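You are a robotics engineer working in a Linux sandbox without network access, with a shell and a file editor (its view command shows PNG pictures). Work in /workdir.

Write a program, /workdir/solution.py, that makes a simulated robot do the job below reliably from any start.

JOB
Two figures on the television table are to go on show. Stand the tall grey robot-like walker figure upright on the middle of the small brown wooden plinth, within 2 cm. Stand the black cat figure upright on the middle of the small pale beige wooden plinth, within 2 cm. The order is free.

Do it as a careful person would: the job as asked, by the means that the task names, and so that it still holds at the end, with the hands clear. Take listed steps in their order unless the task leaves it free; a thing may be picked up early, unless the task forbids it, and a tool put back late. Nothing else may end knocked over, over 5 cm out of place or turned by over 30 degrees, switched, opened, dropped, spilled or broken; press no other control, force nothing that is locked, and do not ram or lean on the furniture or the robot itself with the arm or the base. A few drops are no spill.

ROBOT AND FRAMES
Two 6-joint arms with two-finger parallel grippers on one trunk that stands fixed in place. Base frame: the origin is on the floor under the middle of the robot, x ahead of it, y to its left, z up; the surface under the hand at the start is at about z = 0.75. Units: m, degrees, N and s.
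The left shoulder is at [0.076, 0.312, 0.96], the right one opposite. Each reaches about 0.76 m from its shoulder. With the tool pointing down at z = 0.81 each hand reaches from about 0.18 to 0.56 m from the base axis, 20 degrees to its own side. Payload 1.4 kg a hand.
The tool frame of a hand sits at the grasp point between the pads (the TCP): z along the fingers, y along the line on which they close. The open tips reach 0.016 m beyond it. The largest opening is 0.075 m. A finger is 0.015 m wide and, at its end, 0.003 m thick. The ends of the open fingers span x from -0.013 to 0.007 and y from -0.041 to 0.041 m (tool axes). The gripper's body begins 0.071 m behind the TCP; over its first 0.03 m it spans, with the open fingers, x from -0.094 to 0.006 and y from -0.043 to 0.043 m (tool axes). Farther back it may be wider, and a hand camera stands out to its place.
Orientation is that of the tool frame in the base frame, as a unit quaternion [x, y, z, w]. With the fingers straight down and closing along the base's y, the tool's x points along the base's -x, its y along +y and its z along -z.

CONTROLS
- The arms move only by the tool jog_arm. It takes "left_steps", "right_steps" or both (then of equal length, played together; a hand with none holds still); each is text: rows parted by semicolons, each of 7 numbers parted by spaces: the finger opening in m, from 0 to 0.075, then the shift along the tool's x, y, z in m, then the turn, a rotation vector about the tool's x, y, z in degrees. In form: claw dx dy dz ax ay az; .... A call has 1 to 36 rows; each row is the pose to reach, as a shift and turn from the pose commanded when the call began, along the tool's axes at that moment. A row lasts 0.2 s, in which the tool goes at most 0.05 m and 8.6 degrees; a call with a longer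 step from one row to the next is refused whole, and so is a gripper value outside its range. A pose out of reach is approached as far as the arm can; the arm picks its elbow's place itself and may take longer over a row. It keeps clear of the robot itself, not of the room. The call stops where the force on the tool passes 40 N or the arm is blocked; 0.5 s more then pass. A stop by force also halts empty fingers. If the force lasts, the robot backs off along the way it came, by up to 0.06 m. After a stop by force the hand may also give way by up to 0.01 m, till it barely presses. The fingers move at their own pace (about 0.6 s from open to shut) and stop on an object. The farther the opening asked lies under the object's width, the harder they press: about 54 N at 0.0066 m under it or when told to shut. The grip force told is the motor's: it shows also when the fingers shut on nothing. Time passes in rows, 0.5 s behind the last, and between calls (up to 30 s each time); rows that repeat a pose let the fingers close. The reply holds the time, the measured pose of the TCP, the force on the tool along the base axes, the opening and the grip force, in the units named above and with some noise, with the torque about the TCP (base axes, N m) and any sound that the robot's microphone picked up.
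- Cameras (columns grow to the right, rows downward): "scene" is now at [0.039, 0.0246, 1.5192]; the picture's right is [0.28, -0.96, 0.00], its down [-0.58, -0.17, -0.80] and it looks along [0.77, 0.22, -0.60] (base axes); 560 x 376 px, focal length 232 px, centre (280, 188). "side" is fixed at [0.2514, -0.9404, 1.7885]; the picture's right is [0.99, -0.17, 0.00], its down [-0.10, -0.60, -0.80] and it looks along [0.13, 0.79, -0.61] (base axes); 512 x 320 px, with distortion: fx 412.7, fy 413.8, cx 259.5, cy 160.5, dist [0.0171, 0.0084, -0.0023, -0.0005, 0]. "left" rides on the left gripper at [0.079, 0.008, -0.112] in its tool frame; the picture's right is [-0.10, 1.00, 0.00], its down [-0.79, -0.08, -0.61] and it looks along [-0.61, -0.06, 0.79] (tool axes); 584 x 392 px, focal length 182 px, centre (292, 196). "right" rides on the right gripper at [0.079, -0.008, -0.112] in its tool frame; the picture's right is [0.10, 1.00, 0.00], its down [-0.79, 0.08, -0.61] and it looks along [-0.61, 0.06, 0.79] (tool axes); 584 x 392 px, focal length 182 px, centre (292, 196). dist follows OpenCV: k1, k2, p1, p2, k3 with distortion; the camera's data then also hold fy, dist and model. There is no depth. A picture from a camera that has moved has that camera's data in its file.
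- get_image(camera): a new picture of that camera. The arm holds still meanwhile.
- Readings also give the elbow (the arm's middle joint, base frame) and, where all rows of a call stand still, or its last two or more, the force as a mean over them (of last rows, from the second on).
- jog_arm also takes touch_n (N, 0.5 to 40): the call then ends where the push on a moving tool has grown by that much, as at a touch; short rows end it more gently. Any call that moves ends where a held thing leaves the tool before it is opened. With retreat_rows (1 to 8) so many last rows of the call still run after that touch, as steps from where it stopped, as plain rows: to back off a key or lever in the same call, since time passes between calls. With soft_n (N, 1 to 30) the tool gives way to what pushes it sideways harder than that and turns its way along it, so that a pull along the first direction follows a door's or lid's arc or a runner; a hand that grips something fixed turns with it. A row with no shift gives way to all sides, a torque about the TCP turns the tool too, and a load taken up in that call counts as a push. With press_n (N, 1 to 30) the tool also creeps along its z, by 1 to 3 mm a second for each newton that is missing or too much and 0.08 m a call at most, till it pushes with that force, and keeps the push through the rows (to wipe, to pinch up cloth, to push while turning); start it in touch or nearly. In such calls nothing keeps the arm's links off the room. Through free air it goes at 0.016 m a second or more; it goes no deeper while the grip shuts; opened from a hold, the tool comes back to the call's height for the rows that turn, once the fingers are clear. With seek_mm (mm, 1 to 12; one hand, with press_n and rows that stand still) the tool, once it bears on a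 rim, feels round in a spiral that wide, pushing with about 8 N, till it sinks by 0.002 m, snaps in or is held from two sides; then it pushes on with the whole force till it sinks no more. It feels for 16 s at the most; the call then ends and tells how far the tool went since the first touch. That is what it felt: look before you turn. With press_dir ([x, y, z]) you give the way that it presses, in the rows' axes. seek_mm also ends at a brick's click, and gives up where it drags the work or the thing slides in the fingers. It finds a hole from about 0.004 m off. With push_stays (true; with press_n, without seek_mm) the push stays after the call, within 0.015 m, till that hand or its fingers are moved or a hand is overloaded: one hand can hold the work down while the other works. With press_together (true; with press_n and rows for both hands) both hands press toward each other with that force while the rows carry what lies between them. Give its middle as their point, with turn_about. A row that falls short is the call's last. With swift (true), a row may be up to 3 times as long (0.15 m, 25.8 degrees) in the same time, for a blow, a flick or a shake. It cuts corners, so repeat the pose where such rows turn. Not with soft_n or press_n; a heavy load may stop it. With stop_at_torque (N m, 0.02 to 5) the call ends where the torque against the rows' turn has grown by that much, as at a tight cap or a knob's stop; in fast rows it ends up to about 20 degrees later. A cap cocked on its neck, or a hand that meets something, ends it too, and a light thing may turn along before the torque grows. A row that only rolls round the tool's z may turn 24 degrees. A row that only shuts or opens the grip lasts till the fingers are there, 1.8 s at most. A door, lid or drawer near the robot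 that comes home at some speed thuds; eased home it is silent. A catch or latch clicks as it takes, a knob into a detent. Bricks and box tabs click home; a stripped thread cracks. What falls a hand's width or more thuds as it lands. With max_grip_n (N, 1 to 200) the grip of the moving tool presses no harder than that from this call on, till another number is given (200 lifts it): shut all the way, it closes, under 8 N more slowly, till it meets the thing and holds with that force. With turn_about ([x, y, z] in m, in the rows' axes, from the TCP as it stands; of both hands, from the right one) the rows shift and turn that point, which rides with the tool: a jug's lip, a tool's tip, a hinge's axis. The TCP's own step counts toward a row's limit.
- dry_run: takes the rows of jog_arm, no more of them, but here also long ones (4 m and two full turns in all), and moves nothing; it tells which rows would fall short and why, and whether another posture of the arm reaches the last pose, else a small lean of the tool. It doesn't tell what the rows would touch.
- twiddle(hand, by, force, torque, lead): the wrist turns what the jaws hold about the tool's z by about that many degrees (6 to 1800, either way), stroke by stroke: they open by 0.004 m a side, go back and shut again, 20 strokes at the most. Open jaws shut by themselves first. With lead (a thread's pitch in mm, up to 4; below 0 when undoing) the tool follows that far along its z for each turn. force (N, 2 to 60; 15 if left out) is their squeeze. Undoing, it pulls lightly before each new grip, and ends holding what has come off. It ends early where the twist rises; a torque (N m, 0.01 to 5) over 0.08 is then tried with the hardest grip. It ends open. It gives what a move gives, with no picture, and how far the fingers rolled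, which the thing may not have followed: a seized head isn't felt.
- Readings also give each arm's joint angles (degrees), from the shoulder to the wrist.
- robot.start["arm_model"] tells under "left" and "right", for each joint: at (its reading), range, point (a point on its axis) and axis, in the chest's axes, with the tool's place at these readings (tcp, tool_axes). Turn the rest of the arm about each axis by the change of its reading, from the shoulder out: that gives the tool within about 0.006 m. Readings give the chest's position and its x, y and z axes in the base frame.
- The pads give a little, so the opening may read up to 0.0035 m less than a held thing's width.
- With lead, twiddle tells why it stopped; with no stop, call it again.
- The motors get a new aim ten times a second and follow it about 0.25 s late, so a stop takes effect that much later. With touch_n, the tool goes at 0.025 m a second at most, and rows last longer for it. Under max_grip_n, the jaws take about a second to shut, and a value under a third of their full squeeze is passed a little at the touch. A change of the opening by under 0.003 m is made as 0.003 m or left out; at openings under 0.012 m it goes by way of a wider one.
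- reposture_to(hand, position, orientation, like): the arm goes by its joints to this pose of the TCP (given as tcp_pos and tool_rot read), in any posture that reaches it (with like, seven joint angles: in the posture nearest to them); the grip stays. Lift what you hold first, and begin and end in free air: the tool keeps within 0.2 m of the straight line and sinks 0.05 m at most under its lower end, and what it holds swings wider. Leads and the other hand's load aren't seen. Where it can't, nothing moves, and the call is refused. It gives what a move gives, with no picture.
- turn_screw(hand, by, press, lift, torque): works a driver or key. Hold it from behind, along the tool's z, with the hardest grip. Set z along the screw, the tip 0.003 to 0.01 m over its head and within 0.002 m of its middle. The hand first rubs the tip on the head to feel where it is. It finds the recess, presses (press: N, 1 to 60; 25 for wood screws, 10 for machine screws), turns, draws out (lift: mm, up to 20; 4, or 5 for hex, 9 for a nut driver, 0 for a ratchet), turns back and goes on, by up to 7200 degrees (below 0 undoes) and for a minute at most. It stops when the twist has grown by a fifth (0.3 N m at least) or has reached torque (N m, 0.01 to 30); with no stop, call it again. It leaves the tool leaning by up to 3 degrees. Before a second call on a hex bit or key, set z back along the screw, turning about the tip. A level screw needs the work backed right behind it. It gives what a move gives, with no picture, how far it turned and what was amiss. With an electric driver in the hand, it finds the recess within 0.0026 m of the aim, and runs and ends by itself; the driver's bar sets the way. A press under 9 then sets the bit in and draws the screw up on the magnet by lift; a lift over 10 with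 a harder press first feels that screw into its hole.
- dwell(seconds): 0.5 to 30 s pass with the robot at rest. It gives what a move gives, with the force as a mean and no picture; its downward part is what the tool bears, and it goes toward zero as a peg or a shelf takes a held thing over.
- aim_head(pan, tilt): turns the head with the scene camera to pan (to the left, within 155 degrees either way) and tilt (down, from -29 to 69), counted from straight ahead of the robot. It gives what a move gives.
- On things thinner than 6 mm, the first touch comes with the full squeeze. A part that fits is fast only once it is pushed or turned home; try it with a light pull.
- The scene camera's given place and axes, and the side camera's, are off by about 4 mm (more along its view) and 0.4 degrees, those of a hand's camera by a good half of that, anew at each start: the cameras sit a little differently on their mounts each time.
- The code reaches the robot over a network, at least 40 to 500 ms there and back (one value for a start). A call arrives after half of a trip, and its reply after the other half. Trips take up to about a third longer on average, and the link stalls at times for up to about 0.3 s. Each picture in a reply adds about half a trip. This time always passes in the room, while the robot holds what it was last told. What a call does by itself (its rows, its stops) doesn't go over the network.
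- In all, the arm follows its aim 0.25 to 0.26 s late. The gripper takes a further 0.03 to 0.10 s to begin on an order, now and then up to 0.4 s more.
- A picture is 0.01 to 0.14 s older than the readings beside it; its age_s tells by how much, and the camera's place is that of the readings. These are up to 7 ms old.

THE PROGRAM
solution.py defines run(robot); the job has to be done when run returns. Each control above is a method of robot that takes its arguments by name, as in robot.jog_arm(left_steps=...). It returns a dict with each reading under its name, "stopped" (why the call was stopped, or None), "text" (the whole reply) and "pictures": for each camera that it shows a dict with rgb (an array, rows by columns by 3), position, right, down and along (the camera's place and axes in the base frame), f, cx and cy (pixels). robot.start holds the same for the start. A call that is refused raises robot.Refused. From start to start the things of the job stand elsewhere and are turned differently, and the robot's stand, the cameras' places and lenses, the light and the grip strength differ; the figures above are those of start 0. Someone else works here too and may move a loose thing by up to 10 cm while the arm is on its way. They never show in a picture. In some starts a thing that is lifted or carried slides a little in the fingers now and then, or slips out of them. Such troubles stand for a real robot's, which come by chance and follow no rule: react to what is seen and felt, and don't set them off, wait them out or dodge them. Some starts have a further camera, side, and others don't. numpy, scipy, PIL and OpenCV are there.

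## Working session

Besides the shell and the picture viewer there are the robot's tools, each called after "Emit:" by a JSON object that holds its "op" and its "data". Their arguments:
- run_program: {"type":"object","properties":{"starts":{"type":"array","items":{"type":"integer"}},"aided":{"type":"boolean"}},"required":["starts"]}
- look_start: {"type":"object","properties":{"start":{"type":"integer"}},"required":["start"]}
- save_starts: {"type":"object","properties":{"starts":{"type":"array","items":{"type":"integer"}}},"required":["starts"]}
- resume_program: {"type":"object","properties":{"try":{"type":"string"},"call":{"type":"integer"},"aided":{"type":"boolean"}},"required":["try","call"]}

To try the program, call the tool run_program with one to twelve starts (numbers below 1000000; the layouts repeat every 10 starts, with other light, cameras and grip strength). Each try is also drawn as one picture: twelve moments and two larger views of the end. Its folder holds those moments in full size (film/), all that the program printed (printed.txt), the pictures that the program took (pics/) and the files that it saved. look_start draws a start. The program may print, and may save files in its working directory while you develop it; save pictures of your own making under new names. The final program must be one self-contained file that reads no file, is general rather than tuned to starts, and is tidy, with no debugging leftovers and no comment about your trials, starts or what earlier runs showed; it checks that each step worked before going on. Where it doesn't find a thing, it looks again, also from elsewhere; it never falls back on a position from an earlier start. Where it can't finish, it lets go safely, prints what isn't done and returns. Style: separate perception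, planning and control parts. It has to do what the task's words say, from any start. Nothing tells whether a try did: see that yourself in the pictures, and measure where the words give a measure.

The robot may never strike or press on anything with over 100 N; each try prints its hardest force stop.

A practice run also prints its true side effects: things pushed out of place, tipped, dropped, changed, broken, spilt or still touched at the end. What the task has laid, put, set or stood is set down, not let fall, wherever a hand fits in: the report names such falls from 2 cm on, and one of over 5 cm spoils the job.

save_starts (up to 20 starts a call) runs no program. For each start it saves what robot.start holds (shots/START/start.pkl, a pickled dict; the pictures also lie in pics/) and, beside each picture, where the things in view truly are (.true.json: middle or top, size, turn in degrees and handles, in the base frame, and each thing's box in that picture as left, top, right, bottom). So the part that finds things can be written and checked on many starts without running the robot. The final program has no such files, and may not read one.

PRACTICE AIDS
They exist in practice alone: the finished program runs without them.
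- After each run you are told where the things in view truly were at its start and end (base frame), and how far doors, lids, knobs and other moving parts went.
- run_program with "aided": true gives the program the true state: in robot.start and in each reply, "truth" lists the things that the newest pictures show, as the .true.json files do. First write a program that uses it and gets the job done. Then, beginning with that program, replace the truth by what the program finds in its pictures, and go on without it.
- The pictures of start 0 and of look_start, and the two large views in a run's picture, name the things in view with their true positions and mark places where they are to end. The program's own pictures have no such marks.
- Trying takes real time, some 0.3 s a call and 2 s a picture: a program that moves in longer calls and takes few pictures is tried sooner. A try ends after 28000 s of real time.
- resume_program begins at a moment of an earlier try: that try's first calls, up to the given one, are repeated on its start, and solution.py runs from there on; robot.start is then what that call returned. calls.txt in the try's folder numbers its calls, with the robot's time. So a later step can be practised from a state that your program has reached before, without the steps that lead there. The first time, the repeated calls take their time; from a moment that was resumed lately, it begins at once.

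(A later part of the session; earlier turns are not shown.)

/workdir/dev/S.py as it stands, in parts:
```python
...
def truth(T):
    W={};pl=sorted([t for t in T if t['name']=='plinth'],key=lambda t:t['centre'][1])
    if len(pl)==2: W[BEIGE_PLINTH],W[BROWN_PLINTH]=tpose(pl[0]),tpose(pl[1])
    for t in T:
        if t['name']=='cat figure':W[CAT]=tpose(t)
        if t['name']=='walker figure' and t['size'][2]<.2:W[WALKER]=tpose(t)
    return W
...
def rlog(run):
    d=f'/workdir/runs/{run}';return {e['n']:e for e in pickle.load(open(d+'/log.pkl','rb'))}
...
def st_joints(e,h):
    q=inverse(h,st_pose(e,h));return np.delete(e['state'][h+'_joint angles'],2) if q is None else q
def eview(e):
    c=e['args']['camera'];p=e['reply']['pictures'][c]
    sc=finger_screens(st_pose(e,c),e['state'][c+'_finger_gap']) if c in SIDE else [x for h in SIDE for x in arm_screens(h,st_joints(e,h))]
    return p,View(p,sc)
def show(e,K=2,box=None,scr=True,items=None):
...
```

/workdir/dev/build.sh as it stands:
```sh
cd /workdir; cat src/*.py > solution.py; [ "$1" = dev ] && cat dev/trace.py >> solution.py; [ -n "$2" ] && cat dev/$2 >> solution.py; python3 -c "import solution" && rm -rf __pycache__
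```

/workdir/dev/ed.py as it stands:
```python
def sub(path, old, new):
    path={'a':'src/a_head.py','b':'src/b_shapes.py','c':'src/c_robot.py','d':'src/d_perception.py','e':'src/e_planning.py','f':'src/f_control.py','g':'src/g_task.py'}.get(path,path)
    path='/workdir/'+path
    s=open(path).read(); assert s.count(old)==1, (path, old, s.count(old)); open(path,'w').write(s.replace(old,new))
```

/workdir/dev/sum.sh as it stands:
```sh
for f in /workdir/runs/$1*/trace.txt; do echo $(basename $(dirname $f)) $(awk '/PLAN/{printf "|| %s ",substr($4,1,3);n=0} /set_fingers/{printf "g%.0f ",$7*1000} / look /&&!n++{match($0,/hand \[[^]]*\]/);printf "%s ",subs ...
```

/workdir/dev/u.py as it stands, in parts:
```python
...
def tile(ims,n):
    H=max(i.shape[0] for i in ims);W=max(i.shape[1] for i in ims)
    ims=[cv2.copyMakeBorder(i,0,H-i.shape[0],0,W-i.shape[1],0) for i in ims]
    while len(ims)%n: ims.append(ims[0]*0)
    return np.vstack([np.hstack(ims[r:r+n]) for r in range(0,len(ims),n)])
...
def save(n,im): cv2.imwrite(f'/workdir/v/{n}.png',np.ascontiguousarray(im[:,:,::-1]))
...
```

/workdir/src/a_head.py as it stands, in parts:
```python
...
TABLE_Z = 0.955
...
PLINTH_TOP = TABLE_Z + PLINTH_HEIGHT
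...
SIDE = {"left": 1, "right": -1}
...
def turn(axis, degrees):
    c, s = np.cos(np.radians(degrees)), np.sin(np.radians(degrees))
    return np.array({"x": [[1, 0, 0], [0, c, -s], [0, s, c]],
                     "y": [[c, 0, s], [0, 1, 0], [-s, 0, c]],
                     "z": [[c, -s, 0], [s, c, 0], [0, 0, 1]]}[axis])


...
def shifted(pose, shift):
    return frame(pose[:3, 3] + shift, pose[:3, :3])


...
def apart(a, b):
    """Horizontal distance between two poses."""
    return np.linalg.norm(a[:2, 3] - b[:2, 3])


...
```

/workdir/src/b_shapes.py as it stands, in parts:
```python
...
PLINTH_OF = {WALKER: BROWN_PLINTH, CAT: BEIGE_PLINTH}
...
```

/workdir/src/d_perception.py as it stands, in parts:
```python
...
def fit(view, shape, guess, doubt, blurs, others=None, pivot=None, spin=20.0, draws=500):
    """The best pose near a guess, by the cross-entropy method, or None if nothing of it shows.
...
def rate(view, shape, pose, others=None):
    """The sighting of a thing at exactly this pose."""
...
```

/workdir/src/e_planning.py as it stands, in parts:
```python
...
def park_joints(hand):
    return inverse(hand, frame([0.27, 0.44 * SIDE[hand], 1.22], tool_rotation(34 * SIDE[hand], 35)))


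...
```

```bash
cd /workdir/dev; cat > t3.py <<'E'
from S import *
L=rlog('037_start20')
ns=[n for n in range(60,90) if L[n]['control']=='get_image' and L[n]['args']['camera']=='scene'];print(ns)
ims=[show(L[n],K=4,box=(130,110,290,230),scr=True,items=[]) for n in ns[:4]]
save('p20',tile(ims,2))
E
python3 t3.py; grep "search brown" ../runs/037_start20/trace.txt | cut -c1-100
```

```text
[68, 70, 73, 77, 85, 87]
#9 t12    search brown plinth 2.15/1.00 [415 296] y-0 1.14/1.00 [315 -268] y3 1.08/1.00 [327 -267] y
#11 t21    search brown plinth 1.09/0.40 [527 360] y2 1.01/0.36 [414 295] y-4 0.56/0.38 [500 357] y-
#14 t24    search brown plinth 1.35/0.71 [415 296] y0 0.16/1.00 [347 300] y1 err [-5 -4 0] tilt 0
#22 t31    search brown plinth 1.70/0.51 [415 306] y-0 0.39/0.27 [525 266] y35 err [-5 6 0] tilt 0
#38 t48    search brown plinth 1.95/0.60 [426 306] y90 1.92/0.60 [426 306] y91 1.88/0.60 [426 306] y
#41 t52    search brown plinth 2.10/0.51 [426 307] y-1 1.95/0.52 [427 307] y88 1.74/0.59 [416 306] y
#44 t54    search brown plinth 0.38/0.40 [468 243] y27 err [48 -57 0] tilt 0
#48 t59    search brown plinth 0.34/0.42 [449 239] y25 err [29 -61 0] tilt 0
#57 t66    search brown plinth []
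#68 t79    search brown plinth 2.13/1.00 [415 296] y-0 1.07/1.00 [315 -269] y6 1.01/1.00 [344 -267] 
#70 t86    search brown plinth 1.34/1.00 [414 296] y-1 1.34/1.00 [414 296] y-0 0.37/0.79 [535 380] y
#73 t88    search brown plinth 0.93/1.00 [415 296] y-0 0.87/0.69 [554 335] y-76 0.68/0.45 [439 380] 
#77 t93    search brown plinth 1.21/0.39 [556 337] y-11 0.84/1.00 [415 297] y1 err [136 37 0] tilt 0
#85 t104    search brown plinth 2.14/1.00 [415 296] y-0 1.13/1.00 [416 -207] y5 1.13/1.00 [315 -268]
#90 t113    search brown plinth 2.02/1.00 [414 296] y-1 1.97/1.00 [414 296] y-1 0.30/0.71 [546 374] 
#95 t118    search brown plinth 1.81/1.00 [414 296] y-0 1.75/1.00 [414 296] y-2 1.25/0.47 [548 379] 
#119 t139    search brown plinth 1.33/1.00 [414 296] y-1 0.23/0.78 [348 282] y2 err [-6 -4 0] tilt 0
#122 t142    search brown plinth 1.94/1.00 [414 296] y-1 1.87/1.00 [414 296] y-1 1.13/0.64 [534 387]
#125 t144    search brown plinth 1.97/1.00 [414 296] y-1 1.93/1.00 [414 296] y-2 0.51/0.57 [540 396]
#128 t145    search brown plinth 1.81/1.00 [414 296] y-1 1.75/1.00 [414 296] y-2 1.10/0.46 [547 377]
#131 t147    search brown plinth 1.93/0.93 [414 296] y-0 1.92/0.93 [414 296] y-1 0.35/1.00 [419 194]
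#134 t149    search brown plinth 1.93/0.82 [414 296] y0 1.91/0.83 [414 297] y1 0.30/0.29 [533 366] y
#137 t152    search brown plinth 0.40/1.00 [416 226] y7 0.18/1.00 [347 201] y-1 err [-4 -74 0] tilt 
```

View /workdir/v/p20.png

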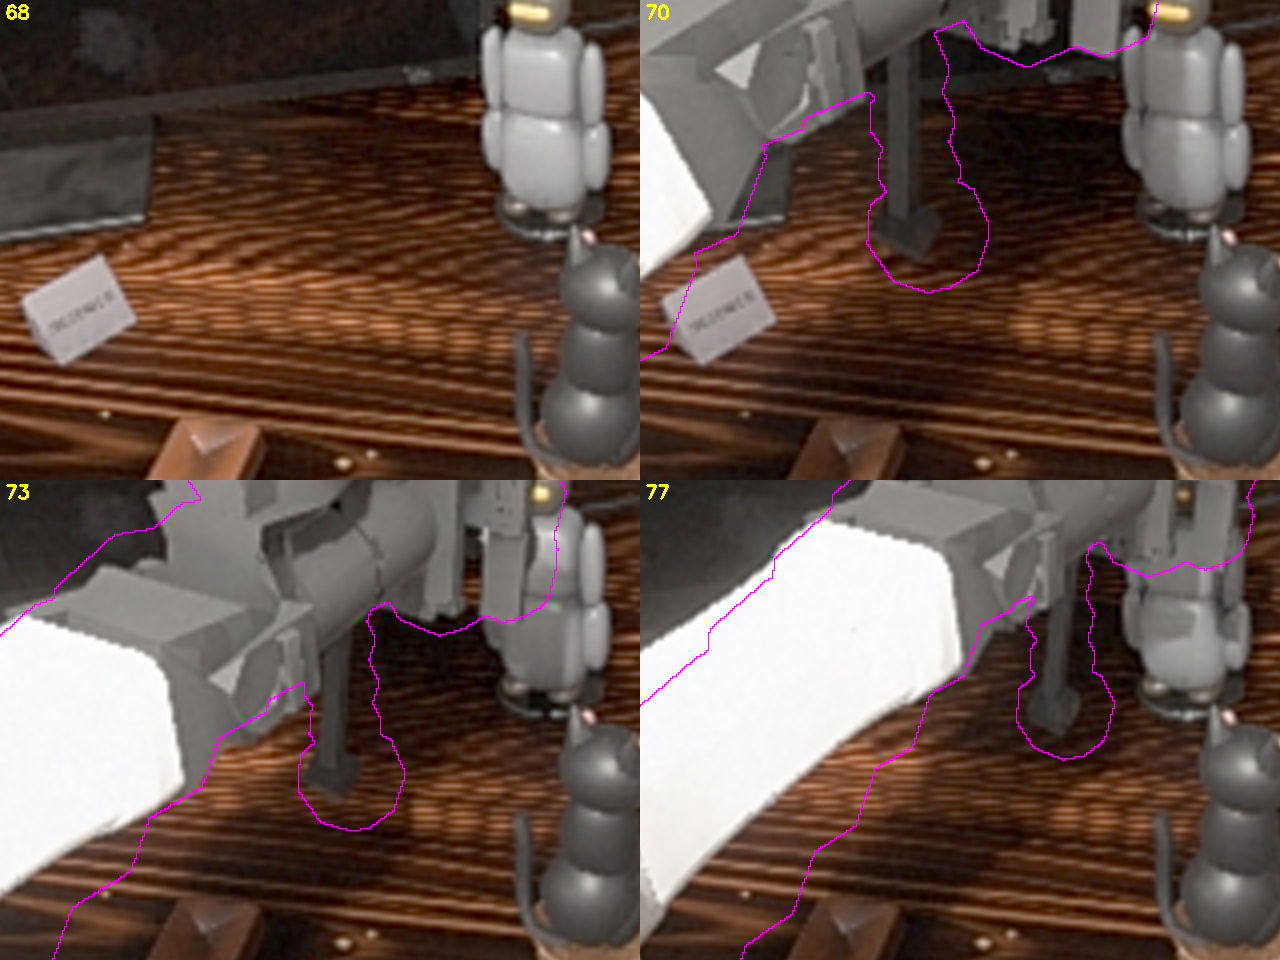

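```bash
cd /workdir/dev; cat > ev7.py <<'E'
from S import *
rng=np.random.default_rng(0);R={}
for d in sorted(sum((glob.glob(f'/workdir/runs/{p}*') for p in sys.argv[1:]),[])):
    r=os.path.basename(d);L=rlog(r);th={}
    for n,e in L.items():
        if e['control']!='get_image' or e['args']['camera']!='scene': continue
        W=truth(e['reply'].get('truth') or [])
        p,v=eview(e)
        parked=all(np.abs(st_joints(e,h)-park_joints(h)).max()<5 for h in SIDE)
        if parked:
            th={}
            for sh in W:
                s=fit(v,sh,W[sh],[.008,.008,0,0,0,0],(1,0),W,spin=5,draws=200)
                if s and s.score>sh.least_score: th[sh]=(s.pose,W[sh])
            continue
        for sh,(pose,t) in th.items():
            if sh not in W or np.linalg.norm(W[sh][:3,3]-t[:3,3])>.002 or pose[2,3]>TABLE_Z+.01: continue
            if 'plinth' in sh.name and any(f in W and apart(W[f],t)<.03 and W[f][2,3]<PLINTH_TOP+.002 for f in PLINTH_OF): continue
            o={k:(th[k][0] if k in th and apart(th[k][1],W[k])<.002 else W[k]) for k in W if k is not sh}
            s=rate(v,sh,pose,o)
            if s and s.shown>.3: R.setdefault((sh.name,'there'),[]).append((s.score/sh.least_score/s.shown,r,n))
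            a=rng.uniform(0,360);q=shifted(pose,turn('z',a)[:,0]*rng.uniform(.04,.1))
            if q[0,3]<.38 or any(apart(q,x)<.06 for x in o.values()): continue
            s=rate(v,sh,q,o)
            if s and s.shown>.3: R.setdefault((sh.name,'gone'),[]).append((s.score/sh.least_score/s.shown,r,n))
for k in sorted(R):
    x=sorted(R[k]);print(k,len(x),np.percentile([a[0] for a in x],[0,1,5,50,90,95,99,100]).round(2),[(r[4:],n) for _,r,n in x[:2]] if k[1]=='there' else '')
E
python3 ev7.py 016 019 037
```

```text
('beige plinth', 'gone') 199 [-0.23 -0.2  -0.11 -0.03  0.03  0.04  0.11  0.19] 
('beige plinth', 'there') 287 [1.54 1.57 1.62 1.73 2.96 3.75 4.15 4.45] [('start12', 104), ('start21', 8)]
('brown plinth', 'gone') 363 [-0.54 -0.28 -0.19 -0.01  0.16  0.26  0.52  0.84] 
('brown plinth', 'there') 529 [0.5  0.9  1.17 1.4  1.83 2.61 4.02 5.15] [('start20', 77), ('start20', 73)]
('cat', 'gone') 145 [-0.26 -0.22 -0.19 -0.08  0.13  0.24  0.44  0.56] 
('cat', 'there') 169 [1.24 1.34 1.49 1.76 2.79 3.21 3.95 4.58] [('start103', 11), ('start103', 14)]
('walker', 'gone') 292 [-0.63 -0.42 -0.21 -0.04  0.22  0.37  0.7   0.89] 
('walker', 'there') 341 [1.27 1.32 1.38 1.99 3.42 3.69 4.19 4.88] [('start26', 39), ('start26', 36)]
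```

```bash
cd /workdir/dev; python3 - <<'E'
from ed import sub
sub('d','quality < 0.5 * shown else pose','quality < 0.4 * shown else pose')
E
cd ..; sh dev/build.sh dev; cp -r src dev/old/src_038
```

```text
(no output)
```

Emit:
{"op": "run_program", "data": {"starts": [110,111,112,113,114,115,116,117,118,119]}}

```text
start 110: the program ran to its end; ended at 159 s after 122 calls; force stops 0; side effects: none; picture: runs/038_start110/film.png
truly, at the start (base frame, m): walker figure middle [0.69, 0.145, 1.049], turned -100.0 degrees; plinth middle [0.42, 0.3, 0.966], turned 0.0 degrees; cat figure middle [0.566, 0.108, 1.032], turned 70.0 degrees; plinth middle [0.453, 0.077, 0.966], turned -15.0 degrees; sticky note pad middle [0.325, -0.41, 0.753], turned -70.0 degrees; disc mailer middle [0.455, -0.49, 0.756], turned 2.0 degrees; sticky note pad middle [0.322, -0.52, 0.753], turned -115.0 degrees; remote control power key middle [0.514, -0.077, 0.976], slid to -0.0 (shut 0.0, open 0.003); remote control input key middle [0.551, -0.084, 0.976], slid to -0.0 (shut 0.0, open 0.003); remote control middle [0.585, -0.09, 0.963], turned 80.0 degrees; remote control louder key middle [0.585, -0.09, 0.976], slid to -0.0 (shut 0.0, open 0.003); tent card middle [0.525, 0.43, 0.978], turned -35.0 degrees; tent card middle [0.437, 0.69, 0.987], turned -35.0 degrees; remote control quieter key middle [0.619, -0.096, 0.976], slid to -0.0 (shut 0.0, open 0.003); audio mixer mic pan knob middle [0.408, -0.63, 0.791], turned to 135.0 degrees (shut 0.0, open 270.0); audio mixer mic level knob middle [0.383, -0.63, 0.788], turned to 0.0 degrees (shut 0.0, open 270.0)
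truly, at the end (base frame, m): walker figure middle [0.424, 0.299, 1.071], turned -85.0 degrees; plinth middle [0.42, 0.3, 0.966], turned 0.0 degrees; cat figure middle [0.457, 0.075, 1.054], turned 62.0 degrees; plinth middle [0.453, 0.077, 0.966], turned -15.0 degrees; tent card middle [0.525, 0.43, 0.978], turned -35.0 degrees; tent card middle [0.437, 0.69, 0.987], turned -35.0 degrees; television middle [0.643, 0.68, 1.266], turned -70.0 degrees
truly, parts that move: remote control power key slides from 0 (shut) to 3 (open) mm: -0 at the start, -0 to -0 on the way, -0 at the end; remote control input key slides from 0 (shut) to 3 (open) mm: -0 at the start, -0 to -0 on the way, -0 at the end; remote control louder key slides from 0 (shut) to 3 (open) mm: -0 at the start, -0 to -0 on the way, -0 at the end; remote control quieter key slides from 0 (shut) to 3 (open) mm: -0 at the start, -0 to -0 on the way, -0 at the end; audio mixer mic pan knob turns from 0 (shut) to 270 (open) degrees: 135 at the start, 135 to 135 on the way, 135 at the end; audio mixer mic level knob turns from 0 (shut) to 270 (open) degrees: 0 at the start, 0 to 0 on the way, 0 at the end; audio mixer mic bass knob turns from 0 (shut) to 270 (open) degrees: 135 at the start, 135 to 135 on the way, 135 at the end; audio mixer mic treble knob turns from 0 (shut) to 270 (open) degrees: 135 at the start, 135 to 135 on the way, 135 at the end
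 | calls 122 cpu 27 wall 477

start 111: the program ran to its end; ended at 114 s after 116 calls; force stops 0; side effects: none; picture: runs/038_start111/film.png
truly, at the start (base frame, m): walker figure middle [0.69, -0.055, 1.049], turned -100.0 degrees; plinth middle [0.42, 0.1, 0.966], turned 0.0 degrees; cat figure middle [0.562, -0.116, 1.032], turned 118.0 degrees; plinth middle [0.395, -0.114, 0.966], turned 17.0 degrees; tent card middle [0.437, 0.49, 0.987], turned -35.0 degrees; tent card middle [0.525, 0.23, 0.978], turned -35.0 degrees; sticky note pad middle [0.325, -0.61, 0.753], turned -70.0 degrees; walker figure middle [0.398, 0.649, 1.059], turned -70.0 degrees; remote control input key middle [0.551, -0.284, 0.976], slid to -0.0 (shut 0.0, open 0.003); remote control louder key middle [0.585, -0.29, 0.976], slid to -0.0 (shut 0.0, open 0.003); sticky note pad middle [0.322, -0.72, 0.753], turned -115.0 degrees; remote control middle [0.585, -0.29, 0.963], turned 80.0 degrees; remote control quieter key middle [0.619, -0.296, 0.976], slid to -0.0 (shut 0.0, open 0.003); disc mailer middle [0.455, -0.69, 0.756], turned 2.0 degrees; television middle [0.643, 0.48, 1.266], turned -70.0 degrees
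truly, at the end (base frame, m): walker figure middle [0.423, 0.101, 1.071], turned -100.0 degrees; plinth middle [0.42, 0.1, 0.966], turned 0.0 degrees; cat figure middle [0.394, -0.114, 1.054], turned 141.0 degrees; plinth middle [0.395, -0.114, 0.966], turned 17.0 degrees; tent card middle [0.437, 0.49, 0.987], turned -35.0 degrees; walker figure middle [0.398, 0.649, 1.059], turned -70.0 degrees; television middle [0.643, 0.48, 1.266], turned -70.0 degrees; remote control power key middle [0.514, -0.277, 0.976], slid to -0.0 (shut 0.0, open 0.003); remote control input key middle [0.551, -0.284, 0.976], slid to -0.0 (shut 0.0, open 0.003); tent card middle [0.525, 0.23, 0.978], turned -35.0 degrees; remote control louder key middle [0.585, -0.29, 0.976], slid to -0.0 (shut 0.0, open 0.003); remote control middle [0.585, -0.29, 0.963], turned 80.0 degrees; remote control quieter key middle [0.619, -0.296, 0.976], slid to -0.0 (shut 0.0, open 0.003)
truly, parts that move: remote control input key slides from 0 (shut) to 3 (open) mm: -0 at the start, -0 to -0 on the way, -0 at the end; remote control louder key slides from 0 (shut) to 3 (open) mm: -0 at the start, -0 to -0 on the way, -0 at the end; remote control quieter key slides from 0 (shut) to 3 (open) mm: -0 at the start, -0 to -0 on the way, -0 at the end; television speaker volume knob turns from 0 (shut) to 270 (open) degrees: 135 at the start, 135 to 135 on the way, 135 at the end; television power key slides from 0 (shut) to 3 (open) mm: -0 at the start, -0 to -0 on the way, -0 at the end; remote control power key slides from 0 (shut) to 3 (open) mm: -0 at the start, -0 to -0 on the way, -0 at the end
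 | calls 116 cpu 23 wall 391

start 112: the program ran to its end; ended at 221 s after 183 calls; force stops 0; side effects: none; picture: runs/038_start112/film.png
truly, at the start (base frame, m): walker figure middle [0.69, 0.045, 1.049], turned -100.0 degrees; plinth middle [0.42, 0.2, 0.966], turned 0.0 degrees; cat figure middle [0.577, 0.001, 1.032], turned -127.0 degrees; plinth middle [0.466, 0.01, 0.966], turned -114.0 degrees; sticky note pad middle [0.325, -0.51, 0.753], turned -70.0 degrees; disc mailer middle [0.455, -0.59, 0.756], turned 2.0 degrees; tent card middle [0.437, 0.59, 0.987], turned -35.0 degrees; sticky note pad middle [0.322, -0.62, 0.753], turned -115.0 degrees; remote control power key middle [0.514, -0.177, 0.976], slid to -0.0 (shut 0.0, open 0.003); remote control input key middle [0.551, -0.184, 0.976], slid to -0.0 (shut 0.0, open 0.003); remote control middle [0.585, -0.19, 0.963], turned 80.0 degrees; remote control louder key middle [0.585, -0.19, 0.976], slid to -0.0 (shut 0.0, open 0.003); tent card middle [0.525, 0.33, 0.978], turned -35.0 degrees; remote control quieter key middle [0.619, -0.196, 0.976], slid to -0.0 (shut 0.0, open 0.003); walker figure middle [0.398, 0.749, 1.059], turned -70.0 degrees; audio mixer mic pan knob middle [0.408, -0.73, 0.791], turned to 135.0 degrees (shut 0.0, open 270.0)
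truly, at the end (base frame, m): walker figure middle [0.425, 0.198, 1.071], turned -92.0 degrees; plinth middle [0.42, 0.2, 0.966], turned 0.0 degrees; cat figure middle [0.462, 0.008, 1.054], turned -121.0 degrees; plinth middle [0.466, 0.01, 0.966], turned -113.0 degrees; tent card middle [0.437, 0.59, 0.987], turned -35.0 degrees; tent card middle [0.525, 0.33, 0.978], turned -35.0 degrees; walker figure middle [0.398, 0.749, 1.059], turned -70.0 degrees; television middle [0.643, 0.58, 1.266], turned -70.0 degrees; remote control power key middle [0.514, -0.177, 0.976], slid to -0.0 (shut 0.0, open 0.003)
truly, parts that move: remote control power key slides from 0 (shut) to 3 (open) mm: -0 at the start, -0 to -0 on the way, -0 at the end; remote control input key slides from 0 (shut) to 3 (open) mm: -0 at the start, -0 to -0 on the way, -0 at the end; remote control louder key slides from 0 (shut) to 3 (open) mm: -0 at the start, -0 to -0 on the way, -0 at the end; remote control quieter key slides from 0 (shut) to 3 (open) mm: -0 at the start, -0 to -0 on the way, -0 at the end; audio mixer mic pan knob turns from 0 (shut) to 270 (open) degrees: 135 at the start, 135 to 135 on the way, 135 at the end; audio mixer mic bass knob turns from 0 (shut) to 270 (open) degrees: 135 at the start, 135 to 135 on the way, 135 at the end; audio mixer mic treble knob turns from 0 (shut) to 270 (open) degrees: 135 at the start, 135 to 135 on the way, 135 at the end; television speaker volume knob turns from 0 (shut) to 270 (open) degrees: 135 at the start, 135 to 135 on the way, 135 at the end
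#80 t108   ! stopped stopped in row 4 (left hand): the held thing left the tool; the commanded pose is now the measured one
Setback: the fingers don't hold the walker. | calls 183 cpu 41 wall 694

start 113: the program ran to its end; ended at 156 s after 138 calls; force stops 0; side effects: none; picture: runs/038_start113/film.png
truly, at the start (base frame, m): walker figure middle [0.69, 0.095, 1.049], turned -100.0 degrees; plinth middle [0.42, 0.25, 0.966], turned 0.0 degrees; cat figure middle [0.536, 0.022, 1.032], turned -82.0 degrees; plinth middle [0.419, 0.063, 0.966], turned 84.0 degrees; sticky note pad middle [0.325, -0.46, 0.753], turned -70.0 degrees; remote control power key middle [0.514, -0.127, 0.976], slid to -0.0 (shut 0.0, open 0.003); remote control input key middle [0.551, -0.134, 0.976], slid to -0.0 (shut 0.0, open 0.003); remote control middle [0.585, -0.14, 0.963], turned 80.0 degrees; remote control louder key middle [0.585, -0.14, 0.976], slid to -0.0 (shut 0.0, open 0.003); tent card middle [0.437, 0.64, 0.987], turned -35.0 degrees; disc mailer middle [0.455, -0.54, 0.756], turned 2.0 degrees; remote control quieter key middle [0.619, -0.146, 0.976], slid to -0.0 (shut 0.0, open 0.003); tent card middle [0.525, 0.38, 0.978], turned -35.0 degrees; sticky note pad middle [0.322, -0.57, 0.753], turned -115.0 degrees; walker figure middle [0.398, 0.799, 1.059], turned -70.0 degrees; television speaker volume knob middle [0.692, -0.131, 1.09], turned to 135.0 degrees (shut 0.0, open 270.0)
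truly, at the end (base frame, m): walker figure middle [0.425, 0.255, 1.071], turned -90.0 degrees; plinth middle [0.42, 0.25, 0.966], turned 0.0 degrees; cat figure middle [0.427, 0.059, 1.054], turned -80.0 degrees; plinth middle [0.419, 0.063, 0.966], turned 84.0 degrees; tent card middle [0.437, 0.64, 0.987], turned -35.0 degrees; tent card middle [0.525, 0.38, 0.978], turned -35.0 degrees; television middle [0.643, 0.63, 1.266], turned -70.0 degrees; walker figure middle [0.398, 0.799, 1.059], turned -70.0 degrees
truly, parts that move: remote control power key slides from 0 (shut) to 3 (open) mm: -0 at the start, -0 to -0 on the way, -0 at the end; remote control input key slides from 0 (shut) to 3 (open) mm: -0 at the start, -0 to -0 on the way, -0 at the end; remote control louder key slides from 0 (shut) to 3 (open) mm: -0 at the start, -0 to -0 on the way, -0 at the end; remote control quieter key slides from 0 (shut) to 3 (open) mm: -0 at the start, -0 to -0 on the way, -0 at the end; television speaker volume knob turns from 0 (shut) to 270 (open) degrees: 135 at the start, 135 to 135 on the way, 135 at the end; television power key slides from 0 (shut) to 3 (open) mm: -0 at the start, -0 to -0 on the way, -0 at the end
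 | calls 138 cpu 32 wall 491

start 114: the program ran to its end; ended at 142 s after 120 calls; force stops 0; side effects: none; picture: runs/038_start114/film.png
truly, at the start (base frame, m): walker figure middle [0.69, 0.045, 1.049], turned -100.0 degrees; plinth middle [0.42, 0.2, 0.966], turned 0.0 degrees; cat figure middle [0.488, -0.085, 1.032], turned 147.0 degrees; plinth middle [0.433, 0.015, 0.966], turned -1.0 degrees; sticky note pad middle [0.325, -0.51, 0.753], turned -70.0 degrees; disc mailer middle [0.455, -0.59, 0.756], turned 2.0 degrees; tent card middle [0.437, 0.59, 0.987], turned -35.0 degrees; sticky note pad middle [0.322, -0.62, 0.753], turned -115.0 degrees; remote control power key middle [0.514, -0.177, 0.976], slid to -0.0 (shut 0.0, open 0.003); remote control input key middle [0.551, -0.184, 0.976], slid to -0.0 (shut 0.0, open 0.003); remote control middle [0.585, -0.19, 0.963], turned 80.0 degrees; remote control louder key middle [0.585, -0.19, 0.976], slid to -0.0 (shut 0.0, open 0.003); tent card middle [0.525, 0.33, 0.978], turned -35.0 degrees; walker figure middle [0.398, 0.749, 1.059], turned -70.0 degrees; remote control quieter key middle [0.619, -0.196, 0.976], slid to -0.0 (shut 0.0, open 0.003); audio mixer mic level knob middle [0.383, -0.73, 0.788], turned to 0.0 degrees (shut 0.0, open 270.0)
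truly, at the end (base frame, m): walker figure middle [0.423, 0.201, 1.071], turned -95.0 degrees; plinth middle [0.42, 0.2, 0.966], turned 0.0 degrees; cat figure middle [0.434, 0.018, 1.054], turned 159.0 degrees; plinth middle [0.433, 0.015, 0.966], turned -1.0 degrees; tent card middle [0.437, 0.59, 0.987], turned -35.0 degrees; tent card middle [0.525, 0.33, 0.978], turned -35.0 degrees; walker figure middle [0.398, 0.749, 1.059], turned -70.0 degrees; television middle [0.643, 0.58, 1.266], turned -70.0 degrees; remote control power key middle [0.514, -0.177, 0.976], slid to -0.0 (shut 0.0, open 0.003)
truly, parts that move: remote control power key slides from 0 (shut) to 3 (open) mm: -0 at the start, -0 to -0 on the way, -0 at the end; remote control input key slides from 0 (shut) to 3 (open) mm: -0 at the start, -0 to -0 on the way, -0 at the end; remote control louder key slides from 0 (shut) to 3 (open) mm: -0 at the start, -0 to -0 on the way, -0 at the end; remote control quieter key slides from 0 (shut) to 3 (open) mm: -0 at the start, -0 to -0 on the way, -0 at the end; audio mixer mic level knob turns from 0 (shut) to 270 (open) degrees: 0 at the start, 0 to 0 on the way, 0 at the end; audio mixer mic pan knob turns from 0 (shut) to 270 (open) degrees: 135 at the start, 135 to 135 on the way, 135 at the end; audio mixer mic bass knob turns from 0 (shut) to 270 (open) degrees: 135 at the start, 135 to 135 on the way, 135 at the end; television power key slides from 0 (shut) to 3 (open) mm: -0 at the start, -0 to -0 on the way, -0 at the end
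 | calls 120 cpu 24 wall 428

start 115: the program ran to its end; ended at 132 s after 117 calls; force stops 0; side effects: none; picture: runs/038_start115/film.png
truly, at the start (base frame, m): walker figure middle [0.69, 0.045, 1.049], turned -100.0 degrees; plinth middle [0.42, 0.2, 0.966], turned 0.0 degrees; cat figure middle [0.555, 0.007, 1.032], turned 178.0 degrees; plinth middle [0.459, 0.008, 0.966], turned 64.0 degrees; sticky note pad middle [0.325, -0.51, 0.753], turned -70.0 degrees; disc mailer middle [0.455, -0.59, 0.756], turned 2.0 degrees; tent card middle [0.437, 0.59, 0.987], turned -35.0 degrees; sticky note pad middle [0.322, -0.62, 0.753], turned -115.0 degrees; remote control power key middle [0.514, -0.177, 0.976], slid to -0.0 (shut 0.0, open 0.003); remote control input key middle [0.551, -0.184, 0.976], slid to -0.0 (shut 0.0, open 0.003); remote control middle [0.585, -0.19, 0.963], turned 80.0 degrees; remote control louder key middle [0.585, -0.19, 0.976], slid to -0.0 (shut 0.0, open 0.003); walker figure middle [0.398, 0.749, 1.059], turned -70.0 degrees; tent card middle [0.525, 0.33, 0.978], turned -35.0 degrees; audio mixer mic pan knob middle [0.408, -0.73, 0.791], turned to 135.0 degrees (shut 0.0, open 270.0); remote control quieter key middle [0.619, -0.196, 0.976], slid to -0.0 (shut 0.0, open 0.003)
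truly, at the end (base frame, m): walker figure middle [0.423, 0.201, 1.071], turned -82.0 degrees; plinth middle [0.42, 0.2, 0.966], turned 0.0 degrees; cat figure middle [0.456, 0.011, 1.054], turned -178.0 degrees; plinth middle [0.459, 0.008, 0.966], turned 64.0 degrees; tent card middle [0.437, 0.59, 0.987], turned -35.0 degrees; tent card middle [0.525, 0.33, 0.978], turned -35.0 degrees; walker figure middle [0.398, 0.749, 1.059], turned -70.0 degrees; television middle [0.643, 0.58, 1.266], turned -70.0 degrees
truly, parts that move: remote control power key slides from 0 (shut) to 3 (open) mm: -0 at the start, -0 to -0 on the way, -0 at the end; remote control input key slides from 0 (shut) to 3 (open) mm: -0 at the start, -0 to -0 on the way, -0 at the end; remote control louder key slides from 0 (shut) to 3 (open) mm: -0 at the start, -0 to -0 on the way, -0 at the end; audio mixer mic pan knob turns from 0 (shut) to 270 (open) degrees: 135 at the start, 135 to 135 on the way, 135 at the end; remote control quieter key slides from 0 (shut) to 3 (open) mm: -0 at the start, -0 to -0 on the way, -0 at the end; audio mixer mic bass knob turns from 0 (shut) to 270 (open) degrees: 135 at the start, 135 to 135 on the way, 135 at the end; audio mixer mic treble knob turns from 0 (shut) to 270 (open) degrees: 135 at the start, 135 to 135 on the way, 135 at the end; television speaker volume knob turns from 0 (shut) to 270 (open) degrees: 135 at the start, 135 to 135 on the way, 135 at the end
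 | calls 117 cpu 24 wall 435

start 116: the program ran to its end; ended at 235 s after 226 calls; force stops 0; side effects: none; picture: runs/038_start116/film.png
truly, at the start (base frame, m): walker figure middle [0.702, 0.008, 1.049], turned -2.0 degrees; plinth middle [0.42, 0.2, 0.966], turned 0.0 degrees; cat figure middle [0.559, -0.078, 1.032], turned 159.0 degrees; plinth middle [0.446, 0.023, 0.966], turned 34.0 degrees; sticky note pad middle [0.325, -0.51, 0.753], turned -70.0 degrees; disc mailer middle [0.455, -0.59, 0.756], turned 2.0 degrees; tent card middle [0.437, 0.59, 0.987], turned -35.0 degrees; sticky note pad middle [0.322, -0.62, 0.753], turned -115.0 degrees; remote control power key middle [0.514, -0.177, 0.976], slid to -0.0 (shut 0.0, open 0.003); remote control input key middle [0.551, -0.184, 0.976], slid to -0.0 (shut 0.0, open 0.003); remote control middle [0.585, -0.19, 0.963], turned 80.0 degrees; remote control louder key middle [0.585, -0.19, 0.976], slid to -0.0 (shut 0.0, open 0.003); tent card middle [0.525, 0.33, 0.978], turned -35.0 degrees; walker figure middle [0.398, 0.749, 1.059], turned -70.0 degrees; audio mixer mic level knob middle [0.383, -0.73, 0.788], turned to 0.0 degrees (shut 0.0, open 270.0); audio mixer mic pan knob middle [0.408, -0.73, 0.791], turned to 135.0 degrees (shut 0.0, open 270.0)
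truly, at the end (base frame, m): walker figure middle [0.432, 0.198, 1.071], turned 13.0 degrees; plinth middle [0.42, 0.2, 0.966], turned 0.0 degrees; cat figure middle [0.441, 0.023, 1.054], turned -132.0 degrees; plinth middle [0.446, 0.023, 0.966], turned 34.0 degrees; tent card middle [0.437, 0.59, 0.987], turned -35.0 degrees; tent card middle [0.525, 0.33, 0.978], turned -35.0 degrees; walker figure middle [0.398, 0.749, 1.059], turned -70.0 degrees; television middle [0.643, 0.58, 1.266], turned -70.0 degrees
truly, parts that move: remote control power key slides from 0 (shut) to 3 (open) mm: -0 at the start, -0 to -0 on the way, -0 at the end; remote control input key slides from 0 (shut) to 3 (open) mm: -0 at the start, -0 to -0 on the way, -0 at the end; remote control louder key slides from 0 (shut) to 3 (open) mm: -0 at the start, -0 to -0 on the way, -0 at the end; audio mixer mic level knob turns from 0 (shut) to 270 (open) degrees: 0 at the start, 0 to 0 on the way, 0 at the end; audio mixer mic pan knob turns from 0 (shut) to 270 (open) degrees: 135 at the start, 135 to 135 on the way, 135 at the end; audio mixer mic bass knob turns from 0 (shut) to 270 (open) degrees: 135 at the start, 135 to 135 on the way, 135 at the end; remote control quieter key slides from 0 (shut) to 3 (open) mm: -0 at the start, -0 to -0 on the way, -0 at the end; television speaker volume knob turns from 0 (shut) to 270 (open) degrees: 135 at the start, 135 to 135 on the way, 135 at the end
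#42 t46   ! slid
Setback: the walker has slid in the fingers.
#152 t156   ! slid
Setback: the cat has slid in the fingers.
#200 t208   ! slid | calls 226 cpu 48 wall 864

start 117: the program ran to its end; ended at 149 s after 113 calls; force stops 0; side effects: none; picture: runs/038_start117/film.png
truly, at the start (base frame, m): walker figure middle [0.69, -0.055, 1.049], turned -100.0 degrees; plinth middle [0.42, 0.1, 0.966], turned 0.0 degrees; cat figure middle [0.531, -0.09, 1.032], turned 1.0 degrees; plinth middle [0.428, -0.124, 0.966], turned 17.0 degrees; tent card middle [0.437, 0.49, 0.987], turned -35.0 degrees; tent card middle [0.525, 0.23, 0.978], turned -35.0 degrees; sticky note pad middle [0.325, -0.61, 0.753], turned -70.0 degrees; remote control power key middle [0.514, -0.277, 0.976], slid to -0.0 (shut 0.0, open 0.003); walker figure middle [0.398, 0.649, 1.059], turned -70.0 degrees; remote control input key middle [0.551, -0.284, 0.976], slid to -0.0 (shut 0.0, open 0.003); sticky note pad middle [0.322, -0.72, 0.753], turned -115.0 degrees; remote control louder key middle [0.585, -0.29, 0.976], slid to -0.0 (shut 0.0, open 0.003); remote control middle [0.585, -0.29, 0.963], turned 80.0 degrees; disc mailer middle [0.455, -0.69, 0.756], turned 2.0 degrees; remote control quieter key middle [0.619, -0.296, 0.976], slid to -0.0 (shut 0.0, open 0.003); television middle [0.643, 0.48, 1.266], turned -70.0 degrees
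truly, at the end (base frame, m): walker figure middle [0.422, 0.1, 1.071], turned -100.0 degrees; plinth middle [0.42, 0.1, 0.966], turned 0.0 degrees; cat figure middle [0.43, -0.121, 1.054], turned 4.0 degrees; plinth middle [0.428, -0.124, 0.966], turned 17.0 degrees; tent card middle [0.437, 0.49, 0.987], turned -35.0 degrees; walker figure middle [0.398, 0.649, 1.059], turned -70.0 degrees; television middle [0.643, 0.48, 1.266], turned -70.0 degrees; remote control power key middle [0.514, -0.277, 0.976], slid to -0.0 (shut 0.0, open 0.003); tent card middle [0.525, 0.23, 0.978], turned -35.0 degrees; remote control input key middle [0.551, -0.284, 0.976], slid to -0.0 (shut 0.0, open 0.003); remote control louder key middle [0.585, -0.29, 0.976], slid to -0.0 (shut 0.0, open 0.003); remote control middle [0.585, -0.29, 0.963], turned 80.0 degrees
truly, parts that move: remote control power key slides from 0 (shut) to 3 (open) mm: -0 at the start, -0 to -0 on the way, -0 at the end; remote control input key slides from 0 (shut) to 3 (open) mm: -0 at the start, -0 to -0 on the way, -0 at the end; remote control louder key slides from 0 (shut) to 3 (open) mm: -0 at the start, -0 to -0 on the way, -0 at the end; remote control quieter key slides from 0 (shut) to 3 (open) mm: -0 at the start, -0 to -0 on the way, -0 at the end; television speaker volume knob turns from 0 (shut) to 270 (open) degrees: 135 at the start, 135 to 135 on the way, 135 at the end
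 | calls 113 cpu 22 wall 433

start 118: the program ran to its end; ended at 129 s after 113 calls; force stops 0; side effects: none; picture: runs/038_start118/film.png
truly, at the start (base frame, m): walker figure middle [0.69, -0.055, 1.049], turned -100.0 degrees; plinth middle [0.42, 0.1, 0.966], turned 0.0 degrees; cat figure middle [0.562, -0.104, 1.032], turned 144.0 degrees; plinth middle [0.413, -0.113, 0.966], turned -20.0 degrees; tent card middle [0.437, 0.49, 0.987], turned -35.0 degrees; tent card middle [0.525, 0.23, 0.978], turned -35.0 degrees; sticky note pad middle [0.325, -0.61, 0.753], turned -70.0 degrees; remote control power key middle [0.514, -0.277, 0.976], slid to -0.0 (shut 0.0, open 0.003); walker figure middle [0.398, 0.649, 1.059], turned -70.0 degrees; remote control input key middle [0.551, -0.284, 0.976], slid to -0.0 (shut 0.0, open 0.003); sticky note pad middle [0.322, -0.72, 0.753], turned -115.0 degrees; remote control louder key middle [0.585, -0.29, 0.976], slid to -0.0 (shut 0.0, open 0.003); remote control middle [0.585, -0.29, 0.963], turned 80.0 degrees; disc mailer middle [0.455, -0.69, 0.756], turned 2.0 degrees; remote control quieter key middle [0.619, -0.296, 0.976], slid to -0.0 (shut 0.0, open 0.003); television middle [0.643, 0.48, 1.266], turned -70.0 degrees
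truly, at the end (base frame, m): walker figure middle [0.421, 0.099, 1.071], turned -115.0 degrees; plinth middle [0.42, 0.1, 0.966], turned 0.0 degrees; cat figure middle [0.413, -0.113, 1.054], turned 164.0 degrees; plinth middle [0.413, -0.113, 0.966], turned -20.0 degrees; tent card middle [0.437, 0.49, 0.987], turned -35.0 degrees; walker figure middle [0.398, 0.649, 1.059], turned -70.0 degrees; television middle [0.643, 0.48, 1.266], turned -70.0 degrees; remote control power key middle [0.514, -0.277, 0.976], slid to -0.0 (shut 0.0, open 0.003); remote control input key middle [0.551, -0.284, 0.976], slid to -0.0 (shut 0.0, open 0.003); tent card middle [0.525, 0.23, 0.978], turned -35.0 degrees; remote control louder key middle [0.585, -0.29, 0.976], slid to -0.0 (shut 0.0, open 0.003); remote control middle [0.585, -0.29, 0.963], turned 80.0 degrees
truly, parts that move: remote control power key slides from 0 (shut) to 3 (open) mm: -0 at the start, -0 to -0 on the way, -0 at the end; remote control input key slides from 0 (shut) to 3 (open) mm: -0 at the start, -0 to -0 on the way, -0 at the end; remote control louder key slides from 0 (shut) to 3 (open) mm: -0 at the start, -0 to -0 on the way, -0 at the end; remote control quieter key slides from 0 (shut) to 3 (open) mm: -0 at the start, -0 to -0 on the way, -0 at the end; television speaker volume knob turns from 0 (shut) to 270 (open) degrees: 135 at the start, 135 to 135 on the way, 135 at the end
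 | calls 113 cpu 25 wall 395

start 119: the program ran to its end; ended at 218 s after 178 calls; force stops 0; side effects: plinth on the floor; plinth was pushed out of place; picture: runs/038_start119/film.png
truly, at the start (base frame, m): walker figure middle [0.69, 0.045, 1.049], turned -100.0 degrees; plinth middle [0.42, 0.2, 0.966], turned 0.0 degrees; cat figure middle [0.611, -0.089, 1.032], turned -3.0 degrees; plinth middle [0.428, 0.015, 0.966], turned -39.0 degrees; sticky note pad middle [0.325, -0.51, 0.753], turned -70.0 degrees; disc mailer middle [0.455, -0.59, 0.756], turned 2.0 degrees; tent card middle [0.437, 0.59, 0.987], turned -35.0 degrees; sticky note pad middle [0.322, -0.62, 0.753], turned -115.0 degrees; remote control power key middle [0.514, -0.177, 0.976], slid to -0.0 (shut 0.0, open 0.003); remote control input key middle [0.551, -0.184, 0.976], slid to -0.0 (shut 0.0, open 0.003); remote control middle [0.585, -0.19, 0.963], turned 80.0 degrees; remote control louder key middle [0.585, -0.19, 0.976], slid to -0.0 (shut 0.0, open 0.003); tent card middle [0.525, 0.33, 0.978], turned -35.0 degrees; walker figure middle [0.398, 0.749, 1.059], turned -70.0 degrees; remote control quieter key middle [0.619, -0.196, 0.976], slid to -0.0 (shut 0.0, open 0.003); audio mixer mic level knob middle [0.383, -0.73, 0.788], turned to 0.0 degrees (shut 0.0, open 270.0)
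truly, at the end (base frame, m): walker figure middle [0.424, 0.199, 1.071], turned -97.0 degrees; plinth middle [0.42, 0.2, 0.966], turned 0.0 degrees; cat figure middle [0.367, 0.091, 1.032], turned 65.0 degrees; plinth middle [-0.076, 0.333, 0.011], turned -89.0 degrees; tent card middle [0.437, 0.59, 0.987], turned -35.0 degrees; tent card middle [0.525, 0.33, 0.978], turned -35.0 degrees; walker figure middle [0.398, 0.749, 1.059], turned -70.0 degrees; television middle [0.643, 0.58, 1.266], turned -70.0 degrees; remote control power key middle [0.514, -0.177, 0.976], slid to -0.0 (shut 0.0, open 0.003); remote control input key middle [0.551, -0.184, 0.976], slid to -0.0 (shut 0.0, open 0.003)
truly, parts that move: remote control power key slides from 0 (shut) to 3 (open) mm: -0 at the start, -0 to -0 on the way, -0 at the end; remote control input key slides from 0 (shut) to 3 (open) mm: -0 at the start, -0 to -0 on the way, -0 at the end; remote control louder key slides from 0 (shut) to 3 (open) mm: -0 at the start, -0 to -0 on the way, -0 at the end; remote control quieter key slides from 0 (shut) to 3 (open) mm: -0 at the start, -0 to -0 on the way, -0 at the end; audio mixer mic level knob turns from 0 (shut) to 270 (open) degrees: 0 at the start, 0 to 0 on the way, 0 at the end; audio mixer mic pan knob turns from 0 (shut) to 270 (open) degrees: 135 at the start, 135 to 135 on the way, 135 at the end; audio mixer mic bass knob turns from 0 (shut) to 270 (open) degrees: 135 at the start, 135 to 135 on the way, 135 at the end; television speaker volume knob turns from 0 (shut) to 270 (open) degrees: 135 at the start, 135 to 135 on the way, 135 at the end
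#112 t135   ! stopped stopped in row 5 (right hand): the held thing left the tool; the commanded pose is now the measured one
Setback: the fingers don't hold the cat.
#151 t186   ! slid | calls 178 cpu 35 wall 675
```

```bash
cd /workdir; wc -l src/*; ls runs | tail -15
```

```text
   88 src/a_head.py
  125 src/b_shapes.py
   89 src/c_robot.py
  356 src/d_perception.py
  240 src/e_planning.py
  170 src/f_control.py
  345 src/g_task.py
 1413 total
037_start13
037_start20
037_start21
037_start22
037_start46
038_start110
038_start111
038_start112
038_start113
038_start114
038_start115
038_start116
038_start117
038_start118
038_start119
```

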